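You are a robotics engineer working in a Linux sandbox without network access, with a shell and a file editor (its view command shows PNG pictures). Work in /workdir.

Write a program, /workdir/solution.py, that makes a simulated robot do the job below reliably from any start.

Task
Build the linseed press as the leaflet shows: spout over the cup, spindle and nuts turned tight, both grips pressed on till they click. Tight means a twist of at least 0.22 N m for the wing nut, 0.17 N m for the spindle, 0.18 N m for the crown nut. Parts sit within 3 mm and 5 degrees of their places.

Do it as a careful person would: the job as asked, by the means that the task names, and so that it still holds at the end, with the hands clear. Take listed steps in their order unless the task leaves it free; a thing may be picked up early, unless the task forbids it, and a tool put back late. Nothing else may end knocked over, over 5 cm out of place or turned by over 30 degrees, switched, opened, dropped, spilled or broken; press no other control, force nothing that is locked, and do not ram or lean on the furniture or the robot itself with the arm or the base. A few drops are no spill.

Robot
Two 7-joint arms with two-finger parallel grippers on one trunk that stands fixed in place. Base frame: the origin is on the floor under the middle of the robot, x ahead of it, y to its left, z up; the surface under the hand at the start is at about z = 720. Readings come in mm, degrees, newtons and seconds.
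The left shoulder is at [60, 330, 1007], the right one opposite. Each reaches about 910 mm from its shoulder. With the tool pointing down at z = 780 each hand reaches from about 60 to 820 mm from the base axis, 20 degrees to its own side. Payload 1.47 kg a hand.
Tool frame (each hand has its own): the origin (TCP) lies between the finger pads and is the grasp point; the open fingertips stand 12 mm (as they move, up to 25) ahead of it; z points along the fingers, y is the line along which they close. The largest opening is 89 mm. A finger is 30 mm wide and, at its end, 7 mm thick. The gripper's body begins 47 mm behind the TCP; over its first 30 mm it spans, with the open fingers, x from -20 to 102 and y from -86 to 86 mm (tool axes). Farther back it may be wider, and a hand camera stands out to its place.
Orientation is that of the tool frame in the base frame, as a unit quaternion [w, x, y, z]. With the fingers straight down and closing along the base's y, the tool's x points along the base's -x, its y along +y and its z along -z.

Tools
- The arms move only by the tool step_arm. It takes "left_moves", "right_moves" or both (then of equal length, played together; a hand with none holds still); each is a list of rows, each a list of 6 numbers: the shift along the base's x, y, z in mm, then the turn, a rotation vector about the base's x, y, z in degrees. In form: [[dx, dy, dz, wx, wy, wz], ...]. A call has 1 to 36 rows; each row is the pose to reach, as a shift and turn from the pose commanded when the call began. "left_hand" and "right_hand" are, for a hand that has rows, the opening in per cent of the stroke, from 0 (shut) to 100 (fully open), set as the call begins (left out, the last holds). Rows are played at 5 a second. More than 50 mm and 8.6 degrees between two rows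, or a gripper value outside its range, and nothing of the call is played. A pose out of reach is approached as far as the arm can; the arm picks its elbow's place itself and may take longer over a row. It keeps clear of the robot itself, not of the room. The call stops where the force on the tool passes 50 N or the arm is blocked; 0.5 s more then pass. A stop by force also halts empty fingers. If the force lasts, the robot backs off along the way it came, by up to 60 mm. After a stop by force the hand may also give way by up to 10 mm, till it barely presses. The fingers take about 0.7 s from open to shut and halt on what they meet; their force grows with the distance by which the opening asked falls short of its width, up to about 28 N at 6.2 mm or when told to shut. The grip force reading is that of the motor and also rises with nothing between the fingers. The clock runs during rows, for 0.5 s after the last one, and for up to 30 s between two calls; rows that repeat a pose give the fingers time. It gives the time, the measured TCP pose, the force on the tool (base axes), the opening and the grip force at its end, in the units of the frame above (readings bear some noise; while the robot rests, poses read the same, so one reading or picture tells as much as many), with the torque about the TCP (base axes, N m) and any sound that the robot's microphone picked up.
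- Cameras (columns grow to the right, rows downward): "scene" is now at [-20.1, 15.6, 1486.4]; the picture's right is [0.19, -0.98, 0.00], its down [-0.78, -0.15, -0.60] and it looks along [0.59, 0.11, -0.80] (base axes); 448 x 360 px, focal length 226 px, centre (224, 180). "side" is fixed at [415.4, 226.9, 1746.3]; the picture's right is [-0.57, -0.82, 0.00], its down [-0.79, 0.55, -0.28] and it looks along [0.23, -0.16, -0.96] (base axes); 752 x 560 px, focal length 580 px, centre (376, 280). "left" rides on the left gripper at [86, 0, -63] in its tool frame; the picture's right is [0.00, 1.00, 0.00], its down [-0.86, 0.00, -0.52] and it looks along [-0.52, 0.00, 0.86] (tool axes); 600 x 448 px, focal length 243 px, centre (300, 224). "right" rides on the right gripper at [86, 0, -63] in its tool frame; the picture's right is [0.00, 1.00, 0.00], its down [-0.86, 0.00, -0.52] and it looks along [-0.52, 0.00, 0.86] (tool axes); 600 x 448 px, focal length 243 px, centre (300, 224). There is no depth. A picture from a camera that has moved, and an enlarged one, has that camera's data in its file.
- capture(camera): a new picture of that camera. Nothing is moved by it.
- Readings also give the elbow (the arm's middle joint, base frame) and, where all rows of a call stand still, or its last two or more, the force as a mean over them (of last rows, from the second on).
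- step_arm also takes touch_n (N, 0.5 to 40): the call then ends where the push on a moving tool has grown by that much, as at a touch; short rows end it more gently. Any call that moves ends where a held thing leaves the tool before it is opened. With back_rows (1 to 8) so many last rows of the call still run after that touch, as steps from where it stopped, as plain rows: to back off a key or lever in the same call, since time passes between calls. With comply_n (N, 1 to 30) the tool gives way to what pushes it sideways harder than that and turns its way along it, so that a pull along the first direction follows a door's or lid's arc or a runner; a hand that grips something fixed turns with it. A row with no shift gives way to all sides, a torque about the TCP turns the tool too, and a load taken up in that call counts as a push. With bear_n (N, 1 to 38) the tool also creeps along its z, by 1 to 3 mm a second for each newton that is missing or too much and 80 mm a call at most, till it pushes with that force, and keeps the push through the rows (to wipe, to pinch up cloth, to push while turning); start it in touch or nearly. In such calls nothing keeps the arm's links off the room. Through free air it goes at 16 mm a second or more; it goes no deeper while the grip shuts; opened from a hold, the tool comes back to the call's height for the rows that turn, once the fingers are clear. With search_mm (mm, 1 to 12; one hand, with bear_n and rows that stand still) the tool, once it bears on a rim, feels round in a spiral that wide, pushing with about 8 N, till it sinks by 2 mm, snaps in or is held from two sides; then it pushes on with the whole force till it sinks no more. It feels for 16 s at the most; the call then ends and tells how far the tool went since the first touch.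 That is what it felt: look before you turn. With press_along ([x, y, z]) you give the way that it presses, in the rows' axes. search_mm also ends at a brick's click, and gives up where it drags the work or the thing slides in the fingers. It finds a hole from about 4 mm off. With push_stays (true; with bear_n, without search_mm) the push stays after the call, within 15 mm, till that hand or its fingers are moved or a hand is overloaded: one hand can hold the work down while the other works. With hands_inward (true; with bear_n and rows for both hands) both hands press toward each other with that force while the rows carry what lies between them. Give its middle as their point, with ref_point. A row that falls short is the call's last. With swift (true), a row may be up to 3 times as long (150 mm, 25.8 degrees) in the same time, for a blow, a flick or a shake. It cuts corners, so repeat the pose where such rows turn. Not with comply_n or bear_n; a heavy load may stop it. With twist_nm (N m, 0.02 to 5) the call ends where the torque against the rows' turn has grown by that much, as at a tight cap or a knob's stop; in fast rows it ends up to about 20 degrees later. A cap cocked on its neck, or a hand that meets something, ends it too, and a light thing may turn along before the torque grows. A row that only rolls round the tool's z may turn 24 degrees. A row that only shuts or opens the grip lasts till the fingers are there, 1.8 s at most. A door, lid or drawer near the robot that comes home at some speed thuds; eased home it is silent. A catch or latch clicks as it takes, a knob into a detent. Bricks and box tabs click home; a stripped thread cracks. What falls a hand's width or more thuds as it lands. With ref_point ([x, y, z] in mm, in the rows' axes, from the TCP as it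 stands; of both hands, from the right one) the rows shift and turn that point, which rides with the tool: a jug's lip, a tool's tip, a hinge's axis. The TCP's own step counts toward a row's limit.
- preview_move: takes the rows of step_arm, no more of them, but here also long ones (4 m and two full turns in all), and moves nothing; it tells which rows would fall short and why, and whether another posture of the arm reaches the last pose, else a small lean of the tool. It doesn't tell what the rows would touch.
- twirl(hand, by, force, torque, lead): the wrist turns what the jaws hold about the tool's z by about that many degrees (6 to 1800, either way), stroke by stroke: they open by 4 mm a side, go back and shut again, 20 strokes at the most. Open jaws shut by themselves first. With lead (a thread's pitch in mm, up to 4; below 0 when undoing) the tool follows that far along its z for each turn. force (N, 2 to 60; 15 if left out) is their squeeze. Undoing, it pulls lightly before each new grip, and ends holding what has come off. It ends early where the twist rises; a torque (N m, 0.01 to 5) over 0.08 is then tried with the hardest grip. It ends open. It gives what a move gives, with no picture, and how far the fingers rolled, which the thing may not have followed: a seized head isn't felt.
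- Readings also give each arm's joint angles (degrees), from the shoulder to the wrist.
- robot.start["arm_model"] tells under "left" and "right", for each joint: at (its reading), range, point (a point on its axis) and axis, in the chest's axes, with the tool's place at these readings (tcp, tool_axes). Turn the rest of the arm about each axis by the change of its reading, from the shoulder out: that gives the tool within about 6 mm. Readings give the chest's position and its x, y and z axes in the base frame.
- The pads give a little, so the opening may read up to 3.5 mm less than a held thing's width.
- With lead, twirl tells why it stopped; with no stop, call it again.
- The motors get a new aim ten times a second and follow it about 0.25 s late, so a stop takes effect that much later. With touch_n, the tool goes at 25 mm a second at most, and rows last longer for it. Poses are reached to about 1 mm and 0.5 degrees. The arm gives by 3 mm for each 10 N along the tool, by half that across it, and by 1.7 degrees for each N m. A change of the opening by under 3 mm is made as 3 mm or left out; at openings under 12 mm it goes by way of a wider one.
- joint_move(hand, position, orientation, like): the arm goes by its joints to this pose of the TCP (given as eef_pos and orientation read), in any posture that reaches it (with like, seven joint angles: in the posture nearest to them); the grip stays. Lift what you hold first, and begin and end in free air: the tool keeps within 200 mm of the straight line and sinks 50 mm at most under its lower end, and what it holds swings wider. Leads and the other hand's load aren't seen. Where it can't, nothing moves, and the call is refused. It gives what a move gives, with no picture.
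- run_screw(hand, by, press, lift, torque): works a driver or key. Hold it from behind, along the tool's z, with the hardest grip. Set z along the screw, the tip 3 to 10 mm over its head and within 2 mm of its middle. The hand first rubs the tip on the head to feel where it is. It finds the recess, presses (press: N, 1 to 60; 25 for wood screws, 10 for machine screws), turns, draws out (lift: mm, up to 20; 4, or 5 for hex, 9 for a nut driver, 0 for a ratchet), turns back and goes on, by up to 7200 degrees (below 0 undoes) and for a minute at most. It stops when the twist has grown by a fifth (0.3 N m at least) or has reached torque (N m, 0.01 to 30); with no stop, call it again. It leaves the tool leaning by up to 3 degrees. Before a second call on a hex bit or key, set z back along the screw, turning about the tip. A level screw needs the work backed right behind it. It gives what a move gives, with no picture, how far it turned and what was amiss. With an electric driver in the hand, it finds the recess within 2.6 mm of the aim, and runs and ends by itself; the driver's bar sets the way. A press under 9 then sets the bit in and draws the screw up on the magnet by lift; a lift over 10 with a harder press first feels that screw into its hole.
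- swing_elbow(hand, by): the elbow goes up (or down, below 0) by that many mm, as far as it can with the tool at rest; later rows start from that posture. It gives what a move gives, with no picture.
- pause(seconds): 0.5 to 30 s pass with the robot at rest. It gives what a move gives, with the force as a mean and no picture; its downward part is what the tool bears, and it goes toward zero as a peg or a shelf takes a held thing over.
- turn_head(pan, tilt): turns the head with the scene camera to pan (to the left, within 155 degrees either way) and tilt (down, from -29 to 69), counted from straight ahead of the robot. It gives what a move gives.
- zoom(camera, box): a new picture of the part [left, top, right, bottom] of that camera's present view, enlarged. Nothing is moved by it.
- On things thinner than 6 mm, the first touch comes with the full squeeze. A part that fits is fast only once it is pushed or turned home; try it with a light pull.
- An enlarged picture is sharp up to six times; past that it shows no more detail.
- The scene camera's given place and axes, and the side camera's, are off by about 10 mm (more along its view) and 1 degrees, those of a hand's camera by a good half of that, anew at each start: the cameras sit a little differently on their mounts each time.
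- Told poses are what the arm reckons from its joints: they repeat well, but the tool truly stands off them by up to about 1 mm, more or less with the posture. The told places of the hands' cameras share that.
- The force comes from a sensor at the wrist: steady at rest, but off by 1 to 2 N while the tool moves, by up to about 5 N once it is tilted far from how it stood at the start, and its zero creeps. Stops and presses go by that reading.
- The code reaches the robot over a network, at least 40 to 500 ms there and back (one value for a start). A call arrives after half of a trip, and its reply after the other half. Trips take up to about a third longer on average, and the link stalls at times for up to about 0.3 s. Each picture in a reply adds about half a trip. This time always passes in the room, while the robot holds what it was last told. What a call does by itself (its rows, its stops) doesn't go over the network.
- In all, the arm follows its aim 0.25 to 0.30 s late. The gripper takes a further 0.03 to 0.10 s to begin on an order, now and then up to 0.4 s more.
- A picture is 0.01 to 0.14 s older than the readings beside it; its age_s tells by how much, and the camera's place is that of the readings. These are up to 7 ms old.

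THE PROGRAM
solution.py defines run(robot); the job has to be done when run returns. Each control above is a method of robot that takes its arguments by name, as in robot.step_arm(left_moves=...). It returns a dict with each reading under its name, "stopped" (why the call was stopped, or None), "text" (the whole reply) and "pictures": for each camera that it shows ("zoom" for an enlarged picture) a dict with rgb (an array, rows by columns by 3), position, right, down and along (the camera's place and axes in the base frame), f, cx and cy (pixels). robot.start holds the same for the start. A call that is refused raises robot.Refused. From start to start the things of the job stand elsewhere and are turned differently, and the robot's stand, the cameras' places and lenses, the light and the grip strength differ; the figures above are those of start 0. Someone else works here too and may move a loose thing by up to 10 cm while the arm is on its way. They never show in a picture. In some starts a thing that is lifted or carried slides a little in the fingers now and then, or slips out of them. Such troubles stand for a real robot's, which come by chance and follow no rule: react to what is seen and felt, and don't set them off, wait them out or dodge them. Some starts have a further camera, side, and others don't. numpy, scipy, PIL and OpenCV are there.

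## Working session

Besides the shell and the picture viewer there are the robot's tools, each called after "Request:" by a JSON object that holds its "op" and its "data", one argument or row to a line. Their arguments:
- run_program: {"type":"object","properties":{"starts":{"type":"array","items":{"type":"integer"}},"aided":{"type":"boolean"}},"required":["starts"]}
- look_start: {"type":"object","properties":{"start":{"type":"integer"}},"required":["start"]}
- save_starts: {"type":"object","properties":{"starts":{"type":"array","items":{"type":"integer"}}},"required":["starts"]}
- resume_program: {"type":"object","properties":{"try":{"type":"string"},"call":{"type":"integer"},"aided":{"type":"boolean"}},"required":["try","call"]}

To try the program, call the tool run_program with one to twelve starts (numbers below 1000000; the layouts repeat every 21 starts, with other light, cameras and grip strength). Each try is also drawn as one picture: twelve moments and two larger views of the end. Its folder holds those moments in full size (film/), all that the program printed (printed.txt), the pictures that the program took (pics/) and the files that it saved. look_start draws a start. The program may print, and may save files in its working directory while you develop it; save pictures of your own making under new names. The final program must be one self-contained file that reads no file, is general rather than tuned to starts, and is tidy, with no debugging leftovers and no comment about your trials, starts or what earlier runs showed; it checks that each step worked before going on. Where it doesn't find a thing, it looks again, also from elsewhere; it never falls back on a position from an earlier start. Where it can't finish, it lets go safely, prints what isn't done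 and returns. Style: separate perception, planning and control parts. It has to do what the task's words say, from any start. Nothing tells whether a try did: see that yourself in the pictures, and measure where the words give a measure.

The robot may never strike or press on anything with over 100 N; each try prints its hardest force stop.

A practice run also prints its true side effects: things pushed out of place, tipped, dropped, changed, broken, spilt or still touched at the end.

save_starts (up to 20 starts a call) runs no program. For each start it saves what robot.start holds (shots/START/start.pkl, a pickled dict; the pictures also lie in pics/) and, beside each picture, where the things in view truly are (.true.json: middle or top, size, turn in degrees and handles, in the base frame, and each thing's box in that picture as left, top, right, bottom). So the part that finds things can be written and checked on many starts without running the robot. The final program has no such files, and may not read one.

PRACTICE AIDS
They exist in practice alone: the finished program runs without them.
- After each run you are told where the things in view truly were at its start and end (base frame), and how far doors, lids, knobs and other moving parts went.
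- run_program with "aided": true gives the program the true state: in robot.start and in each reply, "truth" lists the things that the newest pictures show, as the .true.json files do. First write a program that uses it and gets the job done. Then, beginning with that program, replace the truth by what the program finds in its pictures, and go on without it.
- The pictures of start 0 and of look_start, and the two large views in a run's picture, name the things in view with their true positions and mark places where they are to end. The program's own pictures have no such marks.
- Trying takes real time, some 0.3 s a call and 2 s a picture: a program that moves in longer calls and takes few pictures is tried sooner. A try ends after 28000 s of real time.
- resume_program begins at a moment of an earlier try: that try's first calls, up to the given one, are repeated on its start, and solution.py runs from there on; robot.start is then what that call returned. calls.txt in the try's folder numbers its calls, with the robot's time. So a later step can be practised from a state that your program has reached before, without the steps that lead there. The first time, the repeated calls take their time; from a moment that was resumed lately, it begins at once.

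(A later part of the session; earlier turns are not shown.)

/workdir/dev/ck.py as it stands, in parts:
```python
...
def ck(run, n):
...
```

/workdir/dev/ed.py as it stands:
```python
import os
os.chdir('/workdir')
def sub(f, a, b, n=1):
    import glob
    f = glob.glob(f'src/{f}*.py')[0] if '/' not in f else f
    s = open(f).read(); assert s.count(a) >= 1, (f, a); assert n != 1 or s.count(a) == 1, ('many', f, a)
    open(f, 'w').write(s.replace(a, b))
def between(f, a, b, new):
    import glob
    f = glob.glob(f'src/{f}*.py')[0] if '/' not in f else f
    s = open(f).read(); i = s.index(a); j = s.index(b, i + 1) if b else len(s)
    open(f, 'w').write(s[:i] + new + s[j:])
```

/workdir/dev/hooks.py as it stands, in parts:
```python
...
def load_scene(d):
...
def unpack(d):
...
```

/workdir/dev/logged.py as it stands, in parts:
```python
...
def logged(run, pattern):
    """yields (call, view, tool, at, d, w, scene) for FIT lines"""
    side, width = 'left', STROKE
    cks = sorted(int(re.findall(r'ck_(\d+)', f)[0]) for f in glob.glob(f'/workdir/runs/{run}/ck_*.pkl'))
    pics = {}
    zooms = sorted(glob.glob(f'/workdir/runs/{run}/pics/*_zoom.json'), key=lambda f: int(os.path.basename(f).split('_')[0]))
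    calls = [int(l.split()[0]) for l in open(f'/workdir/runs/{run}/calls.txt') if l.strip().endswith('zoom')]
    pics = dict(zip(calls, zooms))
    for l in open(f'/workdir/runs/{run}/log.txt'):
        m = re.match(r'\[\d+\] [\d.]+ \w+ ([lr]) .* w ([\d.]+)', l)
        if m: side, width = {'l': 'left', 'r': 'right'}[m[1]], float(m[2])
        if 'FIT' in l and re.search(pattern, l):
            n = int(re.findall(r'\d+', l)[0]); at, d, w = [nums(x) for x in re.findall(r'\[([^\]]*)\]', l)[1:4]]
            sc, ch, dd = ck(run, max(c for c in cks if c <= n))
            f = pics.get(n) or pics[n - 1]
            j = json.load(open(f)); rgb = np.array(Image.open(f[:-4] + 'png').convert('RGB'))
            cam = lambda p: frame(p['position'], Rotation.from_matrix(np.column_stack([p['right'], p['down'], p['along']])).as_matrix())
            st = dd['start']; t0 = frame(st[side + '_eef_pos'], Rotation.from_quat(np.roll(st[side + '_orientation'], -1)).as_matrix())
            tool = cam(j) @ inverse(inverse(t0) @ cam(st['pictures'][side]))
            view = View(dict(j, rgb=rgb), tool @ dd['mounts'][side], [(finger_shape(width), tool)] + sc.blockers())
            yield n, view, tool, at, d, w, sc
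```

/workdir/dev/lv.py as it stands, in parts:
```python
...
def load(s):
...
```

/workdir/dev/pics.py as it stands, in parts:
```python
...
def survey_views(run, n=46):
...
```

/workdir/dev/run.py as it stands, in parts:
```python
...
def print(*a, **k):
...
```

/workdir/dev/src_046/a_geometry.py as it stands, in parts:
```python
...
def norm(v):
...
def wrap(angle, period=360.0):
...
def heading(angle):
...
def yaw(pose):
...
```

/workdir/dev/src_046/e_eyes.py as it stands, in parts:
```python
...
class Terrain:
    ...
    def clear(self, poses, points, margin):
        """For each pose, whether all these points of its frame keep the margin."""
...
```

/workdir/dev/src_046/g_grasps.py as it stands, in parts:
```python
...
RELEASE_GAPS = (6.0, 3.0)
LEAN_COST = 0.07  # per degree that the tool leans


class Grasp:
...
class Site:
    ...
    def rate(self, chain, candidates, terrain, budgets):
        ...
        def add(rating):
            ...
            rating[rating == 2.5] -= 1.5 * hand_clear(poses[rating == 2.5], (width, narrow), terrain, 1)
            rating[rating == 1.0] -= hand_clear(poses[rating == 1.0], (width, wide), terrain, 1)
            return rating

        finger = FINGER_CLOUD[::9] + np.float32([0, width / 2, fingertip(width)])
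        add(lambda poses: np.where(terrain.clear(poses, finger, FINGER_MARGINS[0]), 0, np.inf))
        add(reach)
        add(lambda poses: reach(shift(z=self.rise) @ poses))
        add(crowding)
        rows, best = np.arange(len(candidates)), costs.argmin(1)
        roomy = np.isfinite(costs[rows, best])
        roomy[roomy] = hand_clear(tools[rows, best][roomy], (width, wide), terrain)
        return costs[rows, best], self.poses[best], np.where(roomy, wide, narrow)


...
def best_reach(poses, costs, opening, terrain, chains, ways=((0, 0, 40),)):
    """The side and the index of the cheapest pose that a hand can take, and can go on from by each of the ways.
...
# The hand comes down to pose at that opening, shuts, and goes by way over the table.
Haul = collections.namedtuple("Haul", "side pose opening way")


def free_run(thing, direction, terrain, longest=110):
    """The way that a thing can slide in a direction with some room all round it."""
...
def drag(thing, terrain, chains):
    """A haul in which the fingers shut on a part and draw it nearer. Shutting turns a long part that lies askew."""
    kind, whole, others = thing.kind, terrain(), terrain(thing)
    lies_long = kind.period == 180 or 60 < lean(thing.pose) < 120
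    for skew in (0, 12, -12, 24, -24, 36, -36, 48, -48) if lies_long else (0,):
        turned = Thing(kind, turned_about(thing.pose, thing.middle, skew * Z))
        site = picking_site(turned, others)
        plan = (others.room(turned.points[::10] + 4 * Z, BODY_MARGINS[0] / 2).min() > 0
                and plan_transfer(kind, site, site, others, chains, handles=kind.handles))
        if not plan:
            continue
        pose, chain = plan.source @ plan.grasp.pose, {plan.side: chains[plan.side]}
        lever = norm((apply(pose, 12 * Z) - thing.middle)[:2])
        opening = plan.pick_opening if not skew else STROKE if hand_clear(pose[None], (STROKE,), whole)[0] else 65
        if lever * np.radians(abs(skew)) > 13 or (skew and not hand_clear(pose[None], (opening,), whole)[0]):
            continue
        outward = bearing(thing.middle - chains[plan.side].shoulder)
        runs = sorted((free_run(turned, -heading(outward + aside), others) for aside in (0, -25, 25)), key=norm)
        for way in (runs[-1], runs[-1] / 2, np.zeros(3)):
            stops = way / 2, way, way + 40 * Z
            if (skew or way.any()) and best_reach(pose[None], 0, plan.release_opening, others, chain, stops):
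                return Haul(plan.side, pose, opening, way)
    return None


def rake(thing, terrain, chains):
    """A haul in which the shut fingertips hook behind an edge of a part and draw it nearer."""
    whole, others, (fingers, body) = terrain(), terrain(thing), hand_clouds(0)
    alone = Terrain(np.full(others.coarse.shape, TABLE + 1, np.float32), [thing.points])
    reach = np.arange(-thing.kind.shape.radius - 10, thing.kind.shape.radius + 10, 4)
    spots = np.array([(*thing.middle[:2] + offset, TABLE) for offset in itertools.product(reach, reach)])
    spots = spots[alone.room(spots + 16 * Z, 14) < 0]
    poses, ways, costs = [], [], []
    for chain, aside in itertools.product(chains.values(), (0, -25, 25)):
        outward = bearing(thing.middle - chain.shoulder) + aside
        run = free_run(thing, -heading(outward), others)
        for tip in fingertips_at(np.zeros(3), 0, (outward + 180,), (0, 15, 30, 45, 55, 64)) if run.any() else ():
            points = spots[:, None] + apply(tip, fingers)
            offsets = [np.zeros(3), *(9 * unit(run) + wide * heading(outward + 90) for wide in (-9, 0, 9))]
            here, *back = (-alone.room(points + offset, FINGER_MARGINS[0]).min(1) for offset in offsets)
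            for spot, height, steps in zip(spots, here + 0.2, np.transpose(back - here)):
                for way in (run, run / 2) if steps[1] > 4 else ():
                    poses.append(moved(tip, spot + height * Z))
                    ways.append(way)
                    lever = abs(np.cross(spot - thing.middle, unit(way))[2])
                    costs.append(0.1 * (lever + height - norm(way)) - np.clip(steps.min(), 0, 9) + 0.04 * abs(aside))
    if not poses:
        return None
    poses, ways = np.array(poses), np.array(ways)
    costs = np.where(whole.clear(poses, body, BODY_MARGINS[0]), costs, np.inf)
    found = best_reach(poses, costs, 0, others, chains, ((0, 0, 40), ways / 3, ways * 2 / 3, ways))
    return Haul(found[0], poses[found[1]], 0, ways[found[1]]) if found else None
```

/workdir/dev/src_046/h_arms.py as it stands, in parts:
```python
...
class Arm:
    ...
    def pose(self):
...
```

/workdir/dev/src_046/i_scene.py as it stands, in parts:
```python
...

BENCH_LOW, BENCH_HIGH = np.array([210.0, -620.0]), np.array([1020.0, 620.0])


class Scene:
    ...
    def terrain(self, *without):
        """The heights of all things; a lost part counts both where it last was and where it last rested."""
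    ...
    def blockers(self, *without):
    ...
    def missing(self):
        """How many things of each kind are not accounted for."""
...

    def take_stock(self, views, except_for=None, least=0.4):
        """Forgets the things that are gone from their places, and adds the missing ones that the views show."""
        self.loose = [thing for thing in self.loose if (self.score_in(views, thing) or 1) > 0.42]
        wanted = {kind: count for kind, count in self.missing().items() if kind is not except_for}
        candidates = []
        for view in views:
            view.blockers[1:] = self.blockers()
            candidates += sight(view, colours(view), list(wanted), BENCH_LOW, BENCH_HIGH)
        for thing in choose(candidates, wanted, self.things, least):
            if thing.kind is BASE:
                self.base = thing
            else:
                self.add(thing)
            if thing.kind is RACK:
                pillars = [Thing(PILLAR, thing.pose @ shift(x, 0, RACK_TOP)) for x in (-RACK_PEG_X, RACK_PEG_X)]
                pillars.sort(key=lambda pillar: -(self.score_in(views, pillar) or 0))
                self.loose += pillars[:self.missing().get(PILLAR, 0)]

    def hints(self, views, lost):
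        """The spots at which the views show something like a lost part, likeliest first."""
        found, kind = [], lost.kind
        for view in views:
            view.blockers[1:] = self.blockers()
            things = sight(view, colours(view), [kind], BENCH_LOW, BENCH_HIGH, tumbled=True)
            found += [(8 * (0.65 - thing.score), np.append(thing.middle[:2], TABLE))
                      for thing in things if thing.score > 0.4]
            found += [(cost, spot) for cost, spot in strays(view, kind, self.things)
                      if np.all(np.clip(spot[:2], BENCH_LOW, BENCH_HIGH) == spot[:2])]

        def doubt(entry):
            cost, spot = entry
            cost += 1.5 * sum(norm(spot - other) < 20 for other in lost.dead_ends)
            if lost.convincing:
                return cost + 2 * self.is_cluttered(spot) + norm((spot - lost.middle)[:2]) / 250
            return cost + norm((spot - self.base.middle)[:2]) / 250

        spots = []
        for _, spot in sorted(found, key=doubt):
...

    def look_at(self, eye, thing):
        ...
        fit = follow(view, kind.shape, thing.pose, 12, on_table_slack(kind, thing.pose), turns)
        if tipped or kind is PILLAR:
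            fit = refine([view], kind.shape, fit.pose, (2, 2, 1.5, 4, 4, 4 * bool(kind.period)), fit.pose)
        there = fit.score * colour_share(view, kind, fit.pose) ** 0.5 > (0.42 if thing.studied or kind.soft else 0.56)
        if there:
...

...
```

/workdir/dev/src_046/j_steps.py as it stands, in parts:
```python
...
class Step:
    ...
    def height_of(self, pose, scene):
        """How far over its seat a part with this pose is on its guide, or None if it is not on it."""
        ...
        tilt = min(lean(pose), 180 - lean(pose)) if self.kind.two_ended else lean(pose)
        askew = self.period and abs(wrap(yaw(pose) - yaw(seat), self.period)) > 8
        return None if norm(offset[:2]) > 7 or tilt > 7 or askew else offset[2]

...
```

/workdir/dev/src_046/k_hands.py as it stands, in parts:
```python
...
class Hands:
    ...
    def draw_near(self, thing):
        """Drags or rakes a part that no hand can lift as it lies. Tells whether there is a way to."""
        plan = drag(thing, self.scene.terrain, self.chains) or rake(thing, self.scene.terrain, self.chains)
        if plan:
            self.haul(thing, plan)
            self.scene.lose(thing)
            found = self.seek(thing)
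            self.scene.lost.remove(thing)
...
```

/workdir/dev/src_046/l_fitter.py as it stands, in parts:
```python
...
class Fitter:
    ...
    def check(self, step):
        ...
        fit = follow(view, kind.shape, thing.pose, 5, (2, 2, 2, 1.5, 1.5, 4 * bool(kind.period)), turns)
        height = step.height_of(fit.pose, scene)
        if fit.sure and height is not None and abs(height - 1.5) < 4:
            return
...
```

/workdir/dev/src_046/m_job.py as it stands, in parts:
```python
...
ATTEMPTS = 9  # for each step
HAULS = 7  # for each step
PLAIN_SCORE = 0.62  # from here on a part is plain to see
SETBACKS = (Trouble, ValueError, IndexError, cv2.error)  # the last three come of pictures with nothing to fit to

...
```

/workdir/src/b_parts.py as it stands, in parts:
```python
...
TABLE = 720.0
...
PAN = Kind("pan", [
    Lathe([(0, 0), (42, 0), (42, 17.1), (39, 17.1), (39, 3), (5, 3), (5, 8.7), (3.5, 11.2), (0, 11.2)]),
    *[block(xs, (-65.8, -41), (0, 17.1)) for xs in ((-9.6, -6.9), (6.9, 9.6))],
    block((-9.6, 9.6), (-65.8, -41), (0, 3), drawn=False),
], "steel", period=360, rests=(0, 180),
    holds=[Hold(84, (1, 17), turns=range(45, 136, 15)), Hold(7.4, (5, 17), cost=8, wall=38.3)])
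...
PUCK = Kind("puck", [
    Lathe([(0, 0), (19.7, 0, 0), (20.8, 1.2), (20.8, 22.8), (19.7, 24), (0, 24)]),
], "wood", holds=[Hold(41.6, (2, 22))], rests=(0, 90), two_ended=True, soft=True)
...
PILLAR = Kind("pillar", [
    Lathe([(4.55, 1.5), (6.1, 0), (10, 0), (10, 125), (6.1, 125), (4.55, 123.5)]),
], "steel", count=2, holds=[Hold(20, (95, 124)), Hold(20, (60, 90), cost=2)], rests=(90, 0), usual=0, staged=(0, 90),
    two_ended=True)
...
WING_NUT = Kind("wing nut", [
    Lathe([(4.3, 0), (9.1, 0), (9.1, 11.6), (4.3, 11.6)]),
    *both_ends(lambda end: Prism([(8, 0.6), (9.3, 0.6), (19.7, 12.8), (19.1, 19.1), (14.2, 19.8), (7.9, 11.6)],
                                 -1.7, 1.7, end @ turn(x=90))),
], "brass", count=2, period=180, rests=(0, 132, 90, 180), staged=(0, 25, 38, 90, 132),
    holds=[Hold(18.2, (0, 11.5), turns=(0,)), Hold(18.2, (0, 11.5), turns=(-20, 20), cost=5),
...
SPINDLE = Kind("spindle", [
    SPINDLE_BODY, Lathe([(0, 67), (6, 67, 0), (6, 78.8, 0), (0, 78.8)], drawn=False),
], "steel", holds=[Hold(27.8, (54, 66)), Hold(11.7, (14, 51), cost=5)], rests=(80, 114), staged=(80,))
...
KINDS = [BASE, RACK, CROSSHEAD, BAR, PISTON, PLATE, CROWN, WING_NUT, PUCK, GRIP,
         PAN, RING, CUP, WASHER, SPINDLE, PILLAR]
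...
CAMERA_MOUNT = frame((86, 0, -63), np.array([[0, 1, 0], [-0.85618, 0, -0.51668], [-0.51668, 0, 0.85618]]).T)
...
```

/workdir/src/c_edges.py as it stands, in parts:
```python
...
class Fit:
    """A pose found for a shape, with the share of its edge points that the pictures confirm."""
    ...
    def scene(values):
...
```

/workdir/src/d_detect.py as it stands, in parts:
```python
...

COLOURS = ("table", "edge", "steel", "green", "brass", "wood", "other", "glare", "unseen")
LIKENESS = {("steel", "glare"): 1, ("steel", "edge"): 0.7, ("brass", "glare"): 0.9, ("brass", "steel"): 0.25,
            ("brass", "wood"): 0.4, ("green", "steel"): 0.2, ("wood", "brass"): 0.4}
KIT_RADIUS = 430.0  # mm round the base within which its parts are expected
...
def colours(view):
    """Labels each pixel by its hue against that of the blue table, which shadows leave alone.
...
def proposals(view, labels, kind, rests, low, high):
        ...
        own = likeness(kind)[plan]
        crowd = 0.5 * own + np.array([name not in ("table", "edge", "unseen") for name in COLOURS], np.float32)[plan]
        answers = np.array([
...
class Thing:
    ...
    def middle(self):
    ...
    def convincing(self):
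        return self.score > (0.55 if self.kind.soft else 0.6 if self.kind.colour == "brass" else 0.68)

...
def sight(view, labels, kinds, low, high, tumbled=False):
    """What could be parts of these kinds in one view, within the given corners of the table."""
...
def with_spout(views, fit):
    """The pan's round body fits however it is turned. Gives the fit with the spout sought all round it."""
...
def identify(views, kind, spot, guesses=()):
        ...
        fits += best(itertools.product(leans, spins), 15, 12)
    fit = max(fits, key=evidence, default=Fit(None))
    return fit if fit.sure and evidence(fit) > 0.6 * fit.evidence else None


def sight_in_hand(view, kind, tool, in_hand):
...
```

```bash
cd /workdir; cat > /tmp/e1.py <<'EOF'
exec(open('/workdir/dev/ed.py').read())
# A
sub('d_','''    fit = max(fits, key=evidence, default=Fit(None))
    return fit if''','''    fit = max(fits, key=evidence, default=Fit(None))
    if kind is PAN and fit.sure:
        fit = with_spout(views, fit)
    return fit if''')
sub('i_','''        if tipped or kind is PILLAR:
''','''        if kind is PAN and fit.sure:
            fit = with_spout([view], fit)
        if tipped or kind is PILLAR:
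''')
sub('l_','''        height = step.height_of(fit.pose, scene)
        if fit.sure and height''','''        if kind is PAN and fit.sure:
            fit = with_spout([view], fit)
        height = step.height_of(fit.pose, scene)
        if fit.sure and height''')
sub('j_','''        askew = self.period and abs(wrap(yaw(pose) - yaw(seat), self.period)) > 8
        return None if norm(offset[:2]) > 7 or tilt > 7 or askew else offset[2]''','''        cocked = tilt > (7 if self.thread or self.kind.soft else 4.5)
        askew = self.period and abs(wrap(yaw(pose) - yaw(seat), self.period)) > 5
        return None if norm(offset[:2]) > 7 or cocked or askew else offset[2]''')
# B
sub('k_','''        plan = drag(thing, self.scene.terrain, self.chains) or rake(thing, self.scene.terrain, self.chains)
        if plan:
''','''        plan = drag(thing, self.scene.terrain, self.chains)
        if not (plan and plan.way.any()):
            plan = rake(thing, self.scene.terrain, self.chains) or plan
        if plan:
''')
sub('g_','''        runs = sorted((free_run(turned, -heading(outward + aside), others) for aside in (0, -25, 25)), key=norm)
        for way in (runs[-1], runs[-1] / 2, np.zeros(3)):
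            stops = way / 2, way, way + 40 * Z
            if (skew or way.any()) and best_reach(pose[None], 0, plan.release_opening, others, chain, stops):
                return Haul(plan.side, pose, opening, way)
    return None
''','''        run = min((free_run(turned, -heading(outward + aside), others) for aside in HAUL_ASIDES),
                  key=lambda run: run @ heading(outward))
        for way in (run, run / 2, np.zeros(3)):
            stops = way / 2, way, way + 40 * Z
            if (skew or way.any()) and best_reach(pose[None], 0, plan.release_opening, others, chain, stops):
                return Haul(plan.side, pose, opening, way)
    return None
''')
sub('g_','itertools.product(chains.values(), (0, -25, 25))','itertools.product(chains.values(), HAUL_ASIDES)')
sub('g_','''Haul = collections.namedtuple("Haul", "side pose opening way")
''','''Haul = collections.namedtuple("Haul", "side pose opening way")
HAUL_ASIDES = (0, -25, 25, -50, 50)  # by how much the way may miss the shoulder
''')
sub('d_','''        return self.score > (0.55 if self.kind.soft else 0.6 if self.kind.colour == "brass" else 0.68)''',
'''        return self.score > (0.6 if self.kind in (PUCK, SPINDLE) or self.kind.colour == "brass" else 0.68)''')
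# D
sub('b_','(20.8, 22.8), (19.7, 24), (0, 24)]','(20.8, 22.8), (19.7, 24, 0), (0, 24)]')
EOF
python3 /tmp/e1.py; cat src/f_planning.py | sed -n 95,274p; grep -n "soft" src/*.py
```

```text
            costs += 12 * ((np.linalg.norm(offsets[:, :3, 3], axis=1) < 25) & (offsets[:, 2, 2] > 0.98)
                           & (np.abs(offsets[:, 1, 1]) > 0.94))
        return costs

    def allows(self, angles):
        within = np.all((angles > self.limits[:, 0] + 6) & (angles < self.limits[:, 1] - 6), axis=-1)
        return within & (angles[..., 3] >= self.STRAIGHT) & (np.abs(angles[..., 6]) < self.ROLL_LIMIT)

    def links_clear(self, angles, terrain, margin=0.0):
        """For each posture, whether the forearm and the wrist stay off everything."""
        _, points, axes = self.forward(angles)
        elbow, wrist, flange = points[:, 3], points[:, 5], points[:, 6]
        back, outward = np.sign(self.shoulder[1]) * axes[:, 4:6].transpose(1, 0, 2)
        bulge = [wrist + length * back + 38 * outward for length in (0, 45, 90, 135)]
        spine = np.stack([*np.linspace(elbow, wrist - 10 * outward, 9), *bulge, (wrist + flange) / 2, flange], axis=1)
        return terrain.room(spine, LINK_RADIUS + margin).min(1) > 0


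def cloud(solids, spacing):
    return thinned(np.vstack([solid.surface(spacing / 2) for solid in solids]), spacing).astype(np.float32)


HAND_BODY = cloud([
    Prism([(-24, -47), (-37, -95), (-37, -160), (37, -160), (37, -95), (24, -47)], -50, 50, turn(x=90)),
    block((-58, -35), (-20, 20), (-120, -80)),
    Prism([(75, -58), (103, -58), (103, -90), (35, -130), (35, -110), (75, -85)], -13, 13, turn(x=90)),
    Lathe([(0, -260), (40, -260), (40, -160), (0, -160)]),
], 8)
FINGER_CLOUD = cloud([solid.placed(turn(x=90)) for solid in FINGER.solids[:3]], 3)


@functools.cache
def hand_clouds(*openings):
    """Points on the fingers at these openings, and on all the rest of the hand, in the tool frame."""
    fingers, knuckles = [], []
    for opening in openings:
        inner, tip = opening / 2, fingertip(opening)
        outer = min(inner + 52, 87)
        fingers.append(FINGER_CLOUD + np.float32([0, inner, tip]))
        knuckles.append(cloud([
            block((-14, 14), (inner + 3, inner + 20), (tip - 62, tip - 38)),
            Prism([(inner + 7, tip - 40), (inner + 33, tip - 54), (outer, tip - 60 - 0.15 * opening), (outer, tip - 92),
                   (45, -115), (inner, tip - 60)], -8, 8, turn(z=90) @ turn(x=90))], 7))
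    fingers, knuckles = (np.vstack([*half, np.vstack(half) * np.float32([1, -1, 1])]) for half in (fingers, knuckles))
    return fingers, np.vstack([thinned(knuckles, 7), HAND_BODY])


def hand_clear(poses, openings, terrain, level=0):
    """For each tool pose, whether the hand is off everything, barely (level 0) or comfortably (level 1)."""
    fingers, body = hand_clouds(*(round(opening) for opening in openings))
    clear = terrain.clear(poses, body, BODY_MARGINS[level])
    clear[clear] = terrain.clear(poses[clear], fingers, FINGER_MARGINS[level])
    return clear


class Router:
    """Finds free ways for a hand. load holds points on what it carries, in the tool frame."""

    def __init__(self, chain, terrain, opening, load):
        self.chain, self.terrain, self.opening = chain, terrain, opening
        self.points = thinned(np.vstack([*hand_clouds(round(opening)), load]), 12).astype(np.float32)

    def roomy(self, poses, angles):
        return (self.terrain.clear(poses, self.points, TRAVEL_MARGIN)
                & self.chain.links_clear(angles, self.terrain, TRAVEL_MARGIN / 2))

    def rate(self, poses):
        """The cost of each pose as a place to stop at; infinite where it is out of reach or near anything."""
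        angles, costs = self.chain.solve(poses)
        within = np.isfinite(costs)
        if within.any():
            costs[within] += np.where(self.roomy(poses[within], angles[within]), 0, np.inf)
        return costs

    def over(self, end, level):
        """A roomy pose at that level from which the way to the end is straight and free, with its joint angles."""
        inward, rise = -heading(bearing(end[:3, 3] - self.chain.shoulder)), max(level - end[2, 3], 0)
        backs = np.array([0, 12, 25, 50, 80, 120, 170, 230])
        poses = np.array([moved(end, rise * Z + back * inward) for back in backs])
        angles, costs = self.chain.solve(poses)
        if abs(angles[0, 6]) > self.chain.ROLL_LIMIT:
            costs[0] = 0
        for k in np.flatnonzero(np.isfinite(costs) & (backs <= 1.5 * rise) & self.roomy(poses, angles)):
            if k == 0 or self.slope_is_free(end, poses[k], int((rise + backs[k]) / 4)):
                return poses[k], angles[k]
        return None

    def slope_is_free(self, low, high, count):
        """Whether the hand can go straight up a slope from a pose close to something."""
        way = np.array([between(low, high, share) for share in np.linspace(0, 1, count)[2:]])
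        return (hand_clear(way, (self.opening,), self.terrain).all()
                and self.terrain.clear(way, self.points, BODY_MARGINS[0]).all()
                and self.chain.links_clear(np.linspace(*self.chain.solve([low, high])[0], 10), self.terrain).all())

    def route(self, start, goal, ceiling=TABLE + 490):
        """The lowest two poses, over the start and over the goal, between which the joints can swing freely."""
        for level in np.arange(min(start[2, 3], goal[2, 3]), ceiling, 30):
            ends = self.over(start, level), self.over(goal, level)
            if all(ends):
                angles = np.linspace(ends[0][1], ends[1][1], int(np.abs(ends[1][1] - ends[0][1]).max() / 1.5) + 10)
                if self.roomy(self.chain.forward(angles)[0], angles).all():
                    return ends
        return None

    def top_of(self, pose):
        """The pose raised till it is roomy, or as far as the arm reaches."""
        poses = np.array([shift(z=rise) @ pose for rise in range(0, 250, 10)])
        angles, costs = self.chain.solve(poses)
        onward = np.isfinite(costs[1:]) & ~self.roomy(poses, angles)[:-1]
        return poses[np.argmin(np.append(onward, False))]

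    def is_free(self, first, last, ends):
        """Whether the joints can swing between two postures. The margin may be small near the two ends of a way."""
        angles = np.linspace(first, last, int(np.abs((last - first) * (1, 1, 0, 0.7, 0.5, 0.5, 0.2)).max() / 0.4) + 2)
        poses = self.chain.forward(angles)[0]
        away = np.min([np.linalg.norm(poses[:, :3, 3] - end[:3, 3], axis=1) for end in ends], axis=0)
        if not (self.chain.allows(last) and np.all(poses[:, 2, 2] < -0.15)
                and self.chain.links_clear(angles, self.terrain).all()):
            return False
        for margin, beyond in ((TRAVEL_MARGIN, 110), (14.0, 65), (BODY_MARGINS[1], 25), (BODY_MARGINS[0], 0)):
            if not self.terrain.clear(poses[away > beyond], self.points, margin).all():
                return False
            poses, away = poses[away <= beyond], away[away <= beyond]
        return True

    def detour(self, start, goal):
        """Postures along a winding way, found by trying at random from both ends up to a tucked arm, or None."""
        dice, halves = np.random.default_rng(0), []
        for root in self.chain.solve([start, goal])[0]:
            ways, tucked = [[root]], np.array([root[0], *Chain.TUCKED, root[6]])
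            for _ in range(1500):
                way = ways[int(len(ways) * dice.random() ** 0.5)]
                share, stray = dice.random(), dice.normal(size=7) * (4, 4, 0, 8, 10, 10, 20)
                posture = way[-1] + share * (stray + 0.15 * (tucked - way[-1]))
                if self.is_free(way[-1], posture, (start, goal)):
                    ways.append(way + [posture])
                    if self.is_free(posture, tucked, (start, goal)):
                        break
            else:
                return None
            halves.append(ways[-1] + [tucked])
        postures, way = halves[0][1:] + halves[1][::-1], halves[0][:1]
        while postures:
            free = [k for k, posture in enumerate(postures) if self.is_free(way[-1], posture, (start, goal))]
            if not free:
                return None
            way.append(postures[free[-1]])
            postures = postures[free[-1] + 1:]
        return np.array(way[1:])

    def foot(self, start, goal):
        """A low stop beside the goal, so that a load rises late and far from the table's edge, or None."""
        poses = [start]
        for end in (goal, start):
            level = TABLE + 50 - apply(frame(axes=end), self.points)[:, 2].min()
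            poses += [frame((*goal[:2, 3], level) + reach * heading(angle), end)
                      for reach in range(70, 260, 20) for angle in range(0, 360, 20)]
        poses = np.array(poses)
        angles = self.chain.solve([goal, *poses])[0]
        before, after = (np.linalg.norm(poses[:, :2, 3] - end[:2, 3], axis=1) + 3 * np.abs(angles[1:] - posture).max(1)
                         for end, posture in ((start, angles[1]), (goal, angles[0])))
        costs = 0.6 * before + 2 * after + 3 * np.maximum(SAFE_FRONT - poses[:, 0, 3], 0)
        costs[1:] += 12 * self.rate(poses[1:])
        for k in np.argsort(costs)[:24:2]:
            if costs[k] < costs[0] and self.route(start, poses[k], max(poses[k, 2, 3], start[2, 3]) + 65):
                return poses[k]
        return None


LINE_OF_SIGHT = turn(y=-18)[:3, 2]  # in the tool frame: where the camera sees well past the fingers


def viewpoints(spot, ranges):
    """Tool poses from which the camera looks at a spot from these distances, and the way that each looks."""
    axes = np.array([turn(z=angle) @ turn(x=aside) @ DOWN @ turn(y=pitch) for angle in range(0, 360, 30)
                     for aside in (0, -25, 25) for pitch in (-20, 0, 18, 40)] * len(ranges))
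    ways = axes[:, :3, :3] @ LINE_OF_SIGHT
    cameras = spot - ways * np.repeat(ranges, len(axes) // len(ranges))[:, None]
    axes[:, :3, 3] = cameras - axes[:, :3, :3] @ CAMERA_MOUNT[:3, 3]
    return axes, ways
src/b_parts.py:32:    two_ended: it is the same upside down. soft: it bears only a light grip.
src/b_parts.py:36:                 staged=(0, 25, 90), two_ended=False, soft=False):
src/b_parts.py:39:        self.rests, self.usual, self.staged, self.two_ended, self.soft = rests, usual, staged, two_ended, soft
src/b_parts.py:109:], "wood", holds=[Hold(41.6, (2, 22))], rests=(0, 90), two_ended=True, soft=True)
src/h_arms.py:131:        """Takes something soft of that width with a few newtons, closing in small steps. Tells whether it is felt."""
src/i_scene.py:126:        there = fit.score * colour_share(view, kind, fit.pose) ** 0.5 > (0.42 if thing.studied or kind.soft else 0.56)
src/j_steps.py:54:        cocked = tilt > (7 if self.thread or self.kind.soft else 4.5)
src/k_hands.py:269:        held = arm.pinch(plan.grasp.width) if kind.soft else arm.shut_on(plan.grasp.width)
src/l_fitter.py:73:            arm.play(np.zeros((2, 6)), bear_n=6 if step.kind.soft else 8, search_mm=3, press_along=[0, 0, -1])
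```

```bash
cd /workdir; cat > /tmp/e1.py <<'EOF'
exec(open('/workdir/dev/ed.py').read())
sub('g_','''LEAN_COST = 0.07  # per degree that the tool leans
''','''LEAN_COST = 0.07  # per degree that the tool leans
SIGHT_LINE = np.linspace(CAMERA_MOUNT[:3, 3], (40, 0, -20), 12, dtype=np.float32)  # from the camera towards the pads
''')
sub('g_','''        add(crowding)
''','''        add(crowding)
        add(lambda poses: np.where(terrain.clear(poses, SIGHT_LINE, 8), 0, 2))
''')
# C
sub('i_','''    def take_stock(self, views''','''    def candidates(self, view, kinds, tumbled=False):
        """What could be parts of these kinds, apart from the known things.

        Glare falsifies colours, so once the kit has been looked over, a part that is plain by its form counts too.
        """
        view.blockers[1:] = self.blockers()
        labels = colours(view)
        things = sight(view, labels, kinds, BENCH_LOW, BENCH_HIGH, tumbled)
        bare = np.isin(labels, [COLOURS.index(name) for name in BARE])
        for kind in kinds if self.base else ():
            tinted = np.where(bare, labels, COLOURS.index(kind.colour)).astype(np.uint8)
            things += [thing for thing in sight(view, tinted, [kind], BENCH_LOW, BENCH_HIGH)
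                       if thing.score > PLAIN_SCORE and not any(
                           other.kind is kind and norm(other.middle - thing.middle) < 5 for other in things)]
        return things

    def take_stock(self, views''')
sub('i_','''        candidates = []
        for view in views:
            view.blockers[1:] = self.blockers()
            candidates += sight(view, colours(view), list(wanted), BENCH_LOW, BENCH_HIGH)
''','''        candidates = [thing for view in views for thing in self.candidates(view, list(wanted))]
''')
sub('i_','''            view.blockers[1:] = self.blockers()
            things = sight(view, colours(view), [kind], BENCH_LOW, BENCH_HIGH, tumbled=True)
            found += [(8 * (0.65 - thing.score), np.append(thing.middle[:2], TABLE))
                      for thing in things if thing.score > 0.4]
''','''            found += [(8 * (0.65 - thing.score), np.append(thing.middle[:2], TABLE))
                      for thing in self.candidates(view, [kind], tumbled=True) if thing.score > 0.4]
''')
sub('i_','''np.array([1020.0, 620.0])
''','''np.array([1020.0, 620.0])
PLAIN_SCORE = 0.62  # from here on a part is plain to see
''')
sub('m_','''PLAIN_SCORE = 0.62  # from here on a part is plain to see
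''','')
sub('d_','''"glare", "unseen")
''','''"glare", "unseen")
BARE = ("table", "edge", "unseen")  # the labels that show no sign of a thing
''')
sub('d_','''name not in ("table", "edge", "unseen") for name''','''name not in BARE for name''')
EOF
python3 /tmp/e1.py
cat > /tmp/t5.py <<'EOF'
exec(open('/workdir/dev/pics.py').read())
import time
d=pickle.load(open('/workdir/runs/046_start214/stock_74.pkl','rb'))
views=[unpack(v) for v in d['views']]; sc=load_scene(d['scene'])
print({k.name:n for k,n in sc.missing().items()})
for i,v in enumerate(views):
    t=time.time(); C=sc.candidates(v,[WING_NUT])
    print(i,[(t.middle[:2].round().tolist(),round(t.score,2)) for t in C],round(time.time()-t,1))
sc.take_stock(views)
print([(t.kind.name,t.middle[:2].round().tolist(),round(t.score,2)) for t in sc.loose if t.kind is WING_NUT])
EOF
python3 /tmp/t5.py; ls runs | grep -c 039_; ls runs | tail -30
```

```text
{'wing nut': 1}
0 [] 0.4
1 [([660.0, -590.0], 0.46), ([483.0, -588.0], 0.48), ([663.0, -419.0], 0.39), ([663.0, -450.0], 0.38)] 0.6
2 [] 0.4
3 [([491.0, -556.0], 0.38), ([665.0, -520.0], 0.39), ([489.0, -451.0], 0.37), ([493.0, -553.0], 0.42)] 0.6
4 [] 0.4
5 [([662.0, -417.0], 0.4), ([485.0, -586.0], 0.45), ([663.0, -483.0], 0.38), ([573.0, -417.0], 0.39)] 0.6
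6 [] 0.3
7 [([490.0, -450.0], 0.38), ([490.0, -573.0], 0.38), ([490.0, -553.0], 0.44), ([490.0, -513.0], 0.4), ([417.0, -320.0], 0.9)] 0.6
[('wing nut', [382.0, -1.0], 0.84), ('wing nut', [417.0, -320.0], 0.9)]
12
040_start53
040_start54
040_start57
040_start58
040_start59
040_start60
040_start61
040_start63
040_start65
040_start69
040_start70
040_start71
041_start71
042_start54
043_start106
043_start108
043_start20
045_start210
046_start210
046_start211
046_start213
046_start214
046_start215
046_start219
046_start220
046_start223
046_start224
046_start226
046_start227
046_start230
```

```bash
cd /workdir; cat > /tmp/t6.py <<'EOF'
exec(open('/workdir/dev/pics.py').read())
cv2.setNumThreads(1)
for run in sys.argv[1].split(','):
    sharp, whole, d = survey_views(run)
    n=min(int(re.findall(r'ck_(\d+)', f)[0]) for f in glob.glob(f'/workdir/runs/{run}/ck_*.pkl'))
    sc,_,_=ck(run,n); out=[]
    allt=list(sc.loose)
    for kind in KINDS[2:-1]:
        gone=[t for t in allt if t.kind is kind][:1]
        if not gone: continue
        sc.loose=[t for t in allt if t not in gone]
        for v in sharp:
            v.blockers[1:]=sc.blockers(); labels=colours(v)
            tinted=np.where(np.isin(labels,[0,1,8]),labels,COLOURS.index(kind.colour)).astype(np.uint8)
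            out+=[f'{kind.name} {t.score:.2f}@{t.middle[:2].round().tolist()} (true {gone[0].score:.2f})' for t in sight(v,tinted,[kind],BENCH_LOW,BENCH_HIGH) if t.score>.56 and norm(t.middle-gone[0].middle)>12]
    print(run,n,out,flush=True)
EOF
export OMP_NUM_THREADS=1 OPENBLAS_NUM_THREADS=1
(timeout 560 python3 /tmp/t6.py 046_start210,046_start211,046_start213,046_start215,046_start219,046_start220,040_start53,040_start54 > /tmp/o1 2>&1 &
timeout 560 python3 /tmp/t6.py 046_start223,046_start224,046_start226,046_start227,046_start230,040_start57,040_start58,040_start59 > /tmp/o2 2>&1; wait); cut -c1-400 /tmp/o1 /tmp/o2
```

```text
046_start210 46 ['grip 0.56@[763.0, -520.0] (true 0.82)', 'grip 0.61@[763.0, -472.0] (true 0.82)', 'grip 0.61@[763.0, -472.0] (true 0.82)', 'ring 0.57@[765.0, 172.0] (true 0.74)']
046_start211 46 ['crown nut 0.57@[486.0, -356.0] (true 0.87)', 'crown nut 0.58@[714.0, -462.0] (true 0.87)', 'puck 0.64@[469.0, 314.0] (true 0.80)', 'grip 0.59@[484.0, -424.0] (true 0.80)', 'grip 0.62@[484.0, -424.0] (true 0.80)', 'grip 0.61@[712.0, -471.0] (true 0.80)', 'grip 0.58@[537.0, -561.0] (true 0.80)', 'grip 0.58@[580.0, -322.0] (true 0.80)', 'ring 0.57@[468.0, 320.0] (true 0.80)']
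046_start213 46 ['wing nut 0.56@[541.0, -505.0] (true 0.84)', 'puck 0.64@[416.0, 140.0] (true 0.90)', 'puck 0.65@[416.0, 140.0] (true 0.90)', 'puck 0.65@[416.0, 140.0] (true 0.90)', 'grip 0.60@[540.0, -542.0] (true 0.88)', 'grip 0.62@[626.0, -591.0] (true 0.88)', 'grip 0.57@[496.0, -559.0] (true 0.88)', 'grip 0.59@[540.0, -542.0] (true 0.88)', 'grip 0.64@[420.0, 139.0] (true 0.88)', 'ring 0.60@[76
046_start215 46 ['crown nut 0.61@[543.0, -352.0] (true 0.94)', 'crown nut 0.57@[764.0, -517.0] (true 0.94)', 'crown nut 0.64@[765.0, -469.0] (true 0.94)', 'grip 0.61@[763.0, -470.0] (true 0.83)']
046_start219 46 ['crown nut 0.68@[490.0, -513.0] (true 0.93)', 'crown nut 0.63@[762.0, -463.0] (true 0.93)', 'crown nut 0.57@[540.0, -352.0] (true 0.93)', 'wing nut 0.60@[490.0, -505.0] (true 0.73)', 'wing nut 0.62@[490.0, -505.0] (true 0.73)', 'wing nut 0.57@[538.0, -482.0] (true 0.73)', 'grip 0.60@[759.0, -468.0] (true 0.81)', 'grip 0.64@[760.0, -473.0] (true 0.81)', 'grip 0.58@[666.0, -327.0] (
046_start220 46 ['crown nut 0.56@[496.0, -423.0] (true 0.88)', 'crown nut 0.61@[764.0, -570.0] (true 0.88)', 'wing nut 0.64@[493.0, -420.0] (true 0.81)', 'grip 0.66@[762.0, -571.0] (true 0.76)', 'grip 0.63@[498.0, -426.0] (true 0.76)', 'grip 0.68@[763.0, -572.0] (true 0.76)', 'ring 0.58@[798.0, -20.0] (true 0.77)', 'spindle 0.58@[667.0, -462.0] (true 0.69)', 'spindle 0.56@[711.0, -461.0] (true 0.6
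040_start53 46 ['crown nut 0.69@[765.0, -574.0] (true 0.90)', 'wing nut 0.57@[713.0, -421.0] (true 0.84)', 'grip 0.66@[763.0, -574.0] (true 0.88)', 'grip 0.69@[763.0, -570.0] (true 0.88)', 'grip 0.56@[818.0, -565.0] (true 0.88)', 'ring 0.58@[753.0, -89.0] (true 0.77)', 'spindle 0.58@[711.0, -563.0] (true 0.66)']
040_start54 64 ['crown nut 0.56@[542.0, -553.0] (true 0.86)', 'wing nut 0.57@[712.0, -589.0] (true 0.85)', 'wing nut 0.57@[541.0, -556.0] (true 0.85)', 'wing nut 0.59@[586.0, -555.0] (true 0.85)', 'puck 0.57@[785.0, -207.0] (true 0.84)', 'grip 0.62@[539.0, -558.0] (true 0.85)', 'grip 0.60@[539.0, -557.0] (true 0.85)', 'ring 0.59@[478.0, -96.0] (true 0.78)', 'washer 0.73@[450.0, 164.0] (true 0.90)'
046_start223 46 ['crown nut 0.68@[764.0, -573.0] (true 0.94)', 'crown nut 0.59@[490.0, -427.0] (true 0.94)', 'wing nut 0.57@[759.0, -565.0] (true 0.82)', 'wing nut 0.57@[759.0, -565.0] (true 0.82)', 'wing nut 0.59@[492.0, -421.0] (true 0.82)', 'wing nut 0.57@[624.0, -593.0] (true 0.82)', 'grip 0.59@[762.0, -571.0] (true 0.82)', 'grip 0.58@[762.0, -572.0] (true 0.82)', 'grip 0.63@[823.0, -556.0] (t
046_start224 46 ['crown nut 0.67@[764.0, -571.0] (true 0.91)', 'crown nut 0.56@[493.0, -424.0] (true 0.91)', 'wing nut 0.61@[492.0, -419.0] (true 0.84)', 'grip 0.67@[762.0, -572.0] (true 0.84)', 'grip 0.70@[762.0, -568.0] (true 0.84)', 'washer 0.57@[496.0, -420.0] (true 0.84)', 'spindle 0.56@[486.0, -523.0] (true 0.71)']
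046_start226 46 ['wing nut 0.58@[490.0, -531.0] (true 0.83)', 'grip 0.61@[710.0, -568.0] (true 0.79)', 'grip 0.64@[711.0, -520.0] (true 0.79)', 'ring 0.58@[643.0, 362.0] (true 0.83)', 'washer 0.56@[710.0, -517.0] (true 0.90)']
046_start227 46 ['crown nut 0.57@[543.0, -451.0] (true 0.93)', 'crown nut 0.66@[764.0, -570.0] (true 0.93)', 'wing nut 0.57@[493.0, -418.0] (true 0.85)', 'wing nut 0.59@[712.0, -589.0] (true 0.85)', 'grip 0.72@[762.0, -568.0] (true 0.83)', 'grip 0.58@[626.0, -526.0] (true 0.83)', 'ring 0.58@[734.0, 337.0] (true 0.79)', 'ring 0.58@[771.0, -33.0] (true 0.79)', 'washer 0.73@[444.0, 250.0] (true 0.86)
046_start230 46 ['wing nut 0.58@[677.0, -570.0] (true 0.84)', 'grip 0.58@[591.0, -507.0] (true 0.85)', 'grip 0.57@[592.0, -508.0] (true 0.85)']
040_start57 46 ['crown nut 0.67@[764.0, -572.0] (true 0.91)', 'crown nut 0.67@[764.0, -573.0] (true 0.91)', 'wing nut 0.56@[760.0, -564.0] (true 0.87)', 'wing nut 0.58@[542.0, -450.0] (true 0.87)', 'grip 0.66@[762.0, -570.0] (true 0.86)', 'grip 0.67@[762.0, -574.0] (true 0.86)', 'grip 0.67@[497.0, -427.0] (true 0.86)']
040_start58 46 ['crown nut 0.57@[714.0, -520.0] (true 0.94)', 'wing nut 0.59@[486.0, -468.0] (true 0.86)', 'puck 0.59@[617.0, 236.0] (true 0.87)', 'grip 0.62@[829.0, 562.0] (true 0.85)', 'grip 0.58@[711.0, -579.0] (true 0.85)', 'grip 0.59@[712.0, -520.0] (true 0.85)', 'grip 0.61@[712.0, -522.0] (true 0.85)', 'grip 0.62@[712.0, -569.0] (true 0.85)', 'ring 0.56@[612.0, 236.0] (true 0.83)', 'spindle 
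040_start59 74 ['piston 0.59@[450.0, 242.0] (true 0.85)', 'crown nut 0.69@[767.0, -571.0] (true 0.92)', 'crown nut 0.69@[767.0, -571.0] (true 0.92)', 'crown nut 0.69@[767.0, -571.0] (true 0.92)', 'wing nut 0.58@[763.0, -562.0] (true 0.85)', 'wing nut 0.70@[443.0, 253.0] (true 0.85)', 'puck 0.62@[737.0, 333.0] (true 0.82)', 'puck 0.63@[737.0, 333.0] (true 0.82)', 'puck 0.62@[737.0, 333.0] (true 0.8
```

```bash
cd /workdir; cat > /tmp/e1.py <<'EOF'
exec(open('/workdir/dev/ed.py').read())
sub('i_','if thing.score > PLAIN_SCORE and not any(','if thing.score > 0.75 and not any(')
sub('i_','''PLAIN_SCORE = 0.62  # from here on a part is plain to see
''','')
sub('m_','''HAULS = 7  # for each step
''','''HAULS = 7  # for each step
PLAIN_SCORE = 0.62  # from here on a part is plain to see
''')
sub('i_',"so once the kit has been looked over, a part that is plain by its form counts too.","so once the kit has been looked over, a very good match in form alone counts too.")
EOF
python3 /tmp/e1.py; cat dev/simall; sed -n 1,60p dev/sim.py; ./mk '{"resume":"046_start220/ck_551.pkl","judge":1,"until":16}'
```

```text
#!/bin/bash
export OMP_NUM_THREADS=1 OPENBLAS_NUM_THREADS=1; cd /workdir
(timeout 570 python3 dev/sim.py $1 > /tmp/s1.txt 2>&1 &  timeout 570 python3 dev/sim.py $2 > /tmp/s2.txt 2>&1; wait); cut -c1-800 /tmp/s1.txt /tmp/s2.txt | sed "s/'//g" | tail -50
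"""Planning-only simulation: perfect perception and tracking. usage: sim.py layout[,layout...] [verbose]"""
exec(open('/workdir/dev/ck.py').read())
import time
VERB = [False]
def say(*a):
    if VERB[0]: print('   ', *a)
class Fake:
    class Refused(Exception): pass
    def __init__(s, start):
        s.start = start; s.r = dict(start); s.ch = {k: Chain(start, k) for k in ('left', 'right')}; s.aim = {}; s.job = None; s.held = None; s.notes = []
    def put(s, side, pose):
        a, c = s.ch[side].solve([pose])
        s.aim[side] = pose
        s.r[side + '_eef_pos'] = pose[:3, 3]; s.r[side + '_orientation'] = np.roll(Rotation.from_matrix(pose[:3, :3]).as_quat(), 1); s.r[side + '_joint angles'] = a[0]
        tool = s.ch[side].forward(a)[0][0]
        if distance(tool, pose)[0] > 3: s.notes.append(f'unreach{s.job.done}:{pose[:3,3].round().tolist()}')
        s.r['stopped'] = None; s.r['text'] = ''
        return dict(s.r)
    def step_arm(s, **k):
        side = 'left' if 'left_moves' in k else 'right'; row = np.array(k[side + '_moves'][-1]); a = s.aim[side]
        if side + '_hand' in k: s.r[side + '_gripper_width'] = k[side + '_hand'] * STROKE / 100
        return s.put(side, frame(a[:3, 3] + row[:3], rotation(row[3:]) @ a[:3, :3]))
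    def joint_move(s, hand, position, orientation, like):
        return s.put(hand, frame(position, Rotation.from_quat(np.roll(orientation, -1)).as_matrix()))
def _shut(self, width): self.open_to(width - 1); return True
Arm.shut_on = Arm.pinch = _shut
Scene.look_at = lambda *a: True
Scene.look_at_press = lambda *a, **k: True
Hands.look_in_hand = lambda *a: None
Eye.close_up = lambda self, *a, **k: types.SimpleNamespace(eye=(self.arm.pose @ self.mount)[:3, 3])
def follow(view, shape, pose, *a, **k): return Fit(pose, .9, 500)
def _rt(self, step):
    c = step.carrier(self.scene); self.hands.two_views(apply(c.pose, step.turned.middle), step.turned.radius + 8, c); c.rest_at(c.pose @ turn(z=RNG.uniform(0, 180)))
Fitter.read_turn = _rt
def _lower(self, step, seat):
    h = self.hands; h.arm.move(shift(z=step.short) @ h.load.tool_for(seat, step.period)); return True
Fitter.lower = _lower
_screw = Fitter.screw
def _tight(self, thread): return .5
Fitter.tighten = _tight
_roll = Arm.roll
def roll(self, angle, sink=0., **k):
    _roll(self, angle, sink); return 'twist' if 'twist_nm' in k and 'bear_n' not in k else None
Arm.roll = roll
_ng = Fitter.new_grip
def ng(self, thread, centre):
    _ng(self, thread, centre); self.hands.arm.open_to(self.scene.built[-1].kind.holds[0].width)
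Fitter.new_grip = ng
_open = Arm.open_to
def open_to(self, opening):
    if opening == 0 and sys._getframe(1).f_code.co_name == 'screw': opening = self.link.robot.job.scene.built[-1].kind.holds[0].width
    return _open(self, opening)
Arm.open_to = open_to
_press = Fitter.press
def press(self, step): self.presses[step] = 5; _press(self, step)
Fitter.press = press
def _examine(self, kind, spot, guesses=(), subject=None):
    self.two_views(spot + 8 * Z, kind.shape.radius + 25, subject)
    return Thing(kind, guesses[0], .9, True)
Hands.examine = _examine
```

Request:
{"op": "resume_program", "data": {
  "try": "046_start220",
  "call": 551,
  "aided": true
}}

```text
start 220: the program ran to its end; ended at 1167 s after 93 calls; force stops 0; side effects: none; picture: runs/047_start220/film.png
truly, at the start (base frame, mm): press base middle [585.0, -62.0, 811.0], turned -89.0 degrees; catch cup middle [353.0, 242.0, 736.0], turned 78.0 degrees; drip pan middle [723.0, 231.0, 729.0], turned 129.0 degrees; drain plate middle [484.0, 380.0, 726.0], turned 161.0 degrees; cage ring middle [798.0, -20.0, 731.0], turned 95.0 degrees; cage ring middle [788.0, 80.0, 731.0], turned 18.0 degrees; cage ring middle [381.0, 48.0, 731.0], turned -113.0 degrees; linseed puck middle [534.0, 198.0, 732.0], turned 101.0 degrees; press piston middle [720.0, -83.0, 738.0], turned 5.0 degrees; crosshead middle [557.0, -259.0, 732.0], turned -112.0 degrees; pillar middle [749.0, -217.0, 794.0], turned -93.0 degrees; thick washer middle [640.0, -334.0, 723.0], turned -150.0 degrees; pillar middle [743.0, -336.0, 794.0], turned -93.0 degrees; thick washer middle [649.0, -233.0, 723.0], turned -79.0 degrees; turning bar middle [373.0, -142.0, 734.0], turned -65.0 degrees; wing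 nut middle [816.0, -206.0, 730.0], turned 123.0 degrees
truly, at the end (base frame, mm): press base middle [585.0, -62.0, 811.0], turned -90.0 degrees; catch cup middle [532.0, -63.0, 751.0], turned 34.0 degrees; drip pan middle [598.0, -62.0, 781.0], turned -89.0 degrees; drain plate middle [610.0, -62.0, 782.0], turned 116.0 degrees; cage ring middle [610.0, -63.0, 823.0], turned 96.0 degrees; cage ring middle [610.0, -62.0, 805.0], turned 64.0 degrees; cage ring middle [610.0, -61.0, 787.0], turned -116.0 degrees; linseed puck middle [610.0, -62.0, 800.0], turned 70.0 degrees; press piston middle [611.0, -63.0, 830.0], turned 20.0 degrees; crosshead middle [610.0, -62.0, 872.0], turned -90.0 degrees; pillar middle [610.0, 7.0, 797.0], turned -74.0 degrees; thick washer middle [610.0, 6.0, 881.0], turned -109.0 degrees; pillar middle [611.0, -130.0, 797.0], turned -75.0 degrees; thick washer middle [611.0, -129.0, 881.0], turned -74.0 degrees; turning bar middle [373.0, -142.0, 734.0], turned -65.0 degrees; wing nut middle [611.0, -130.0, 894.0], turned 84.0 degrees
off 0.0 1.0 0.0 1.0 0.0 1.4
done 16 calls 643 cpu 19 wall 1968 []
```

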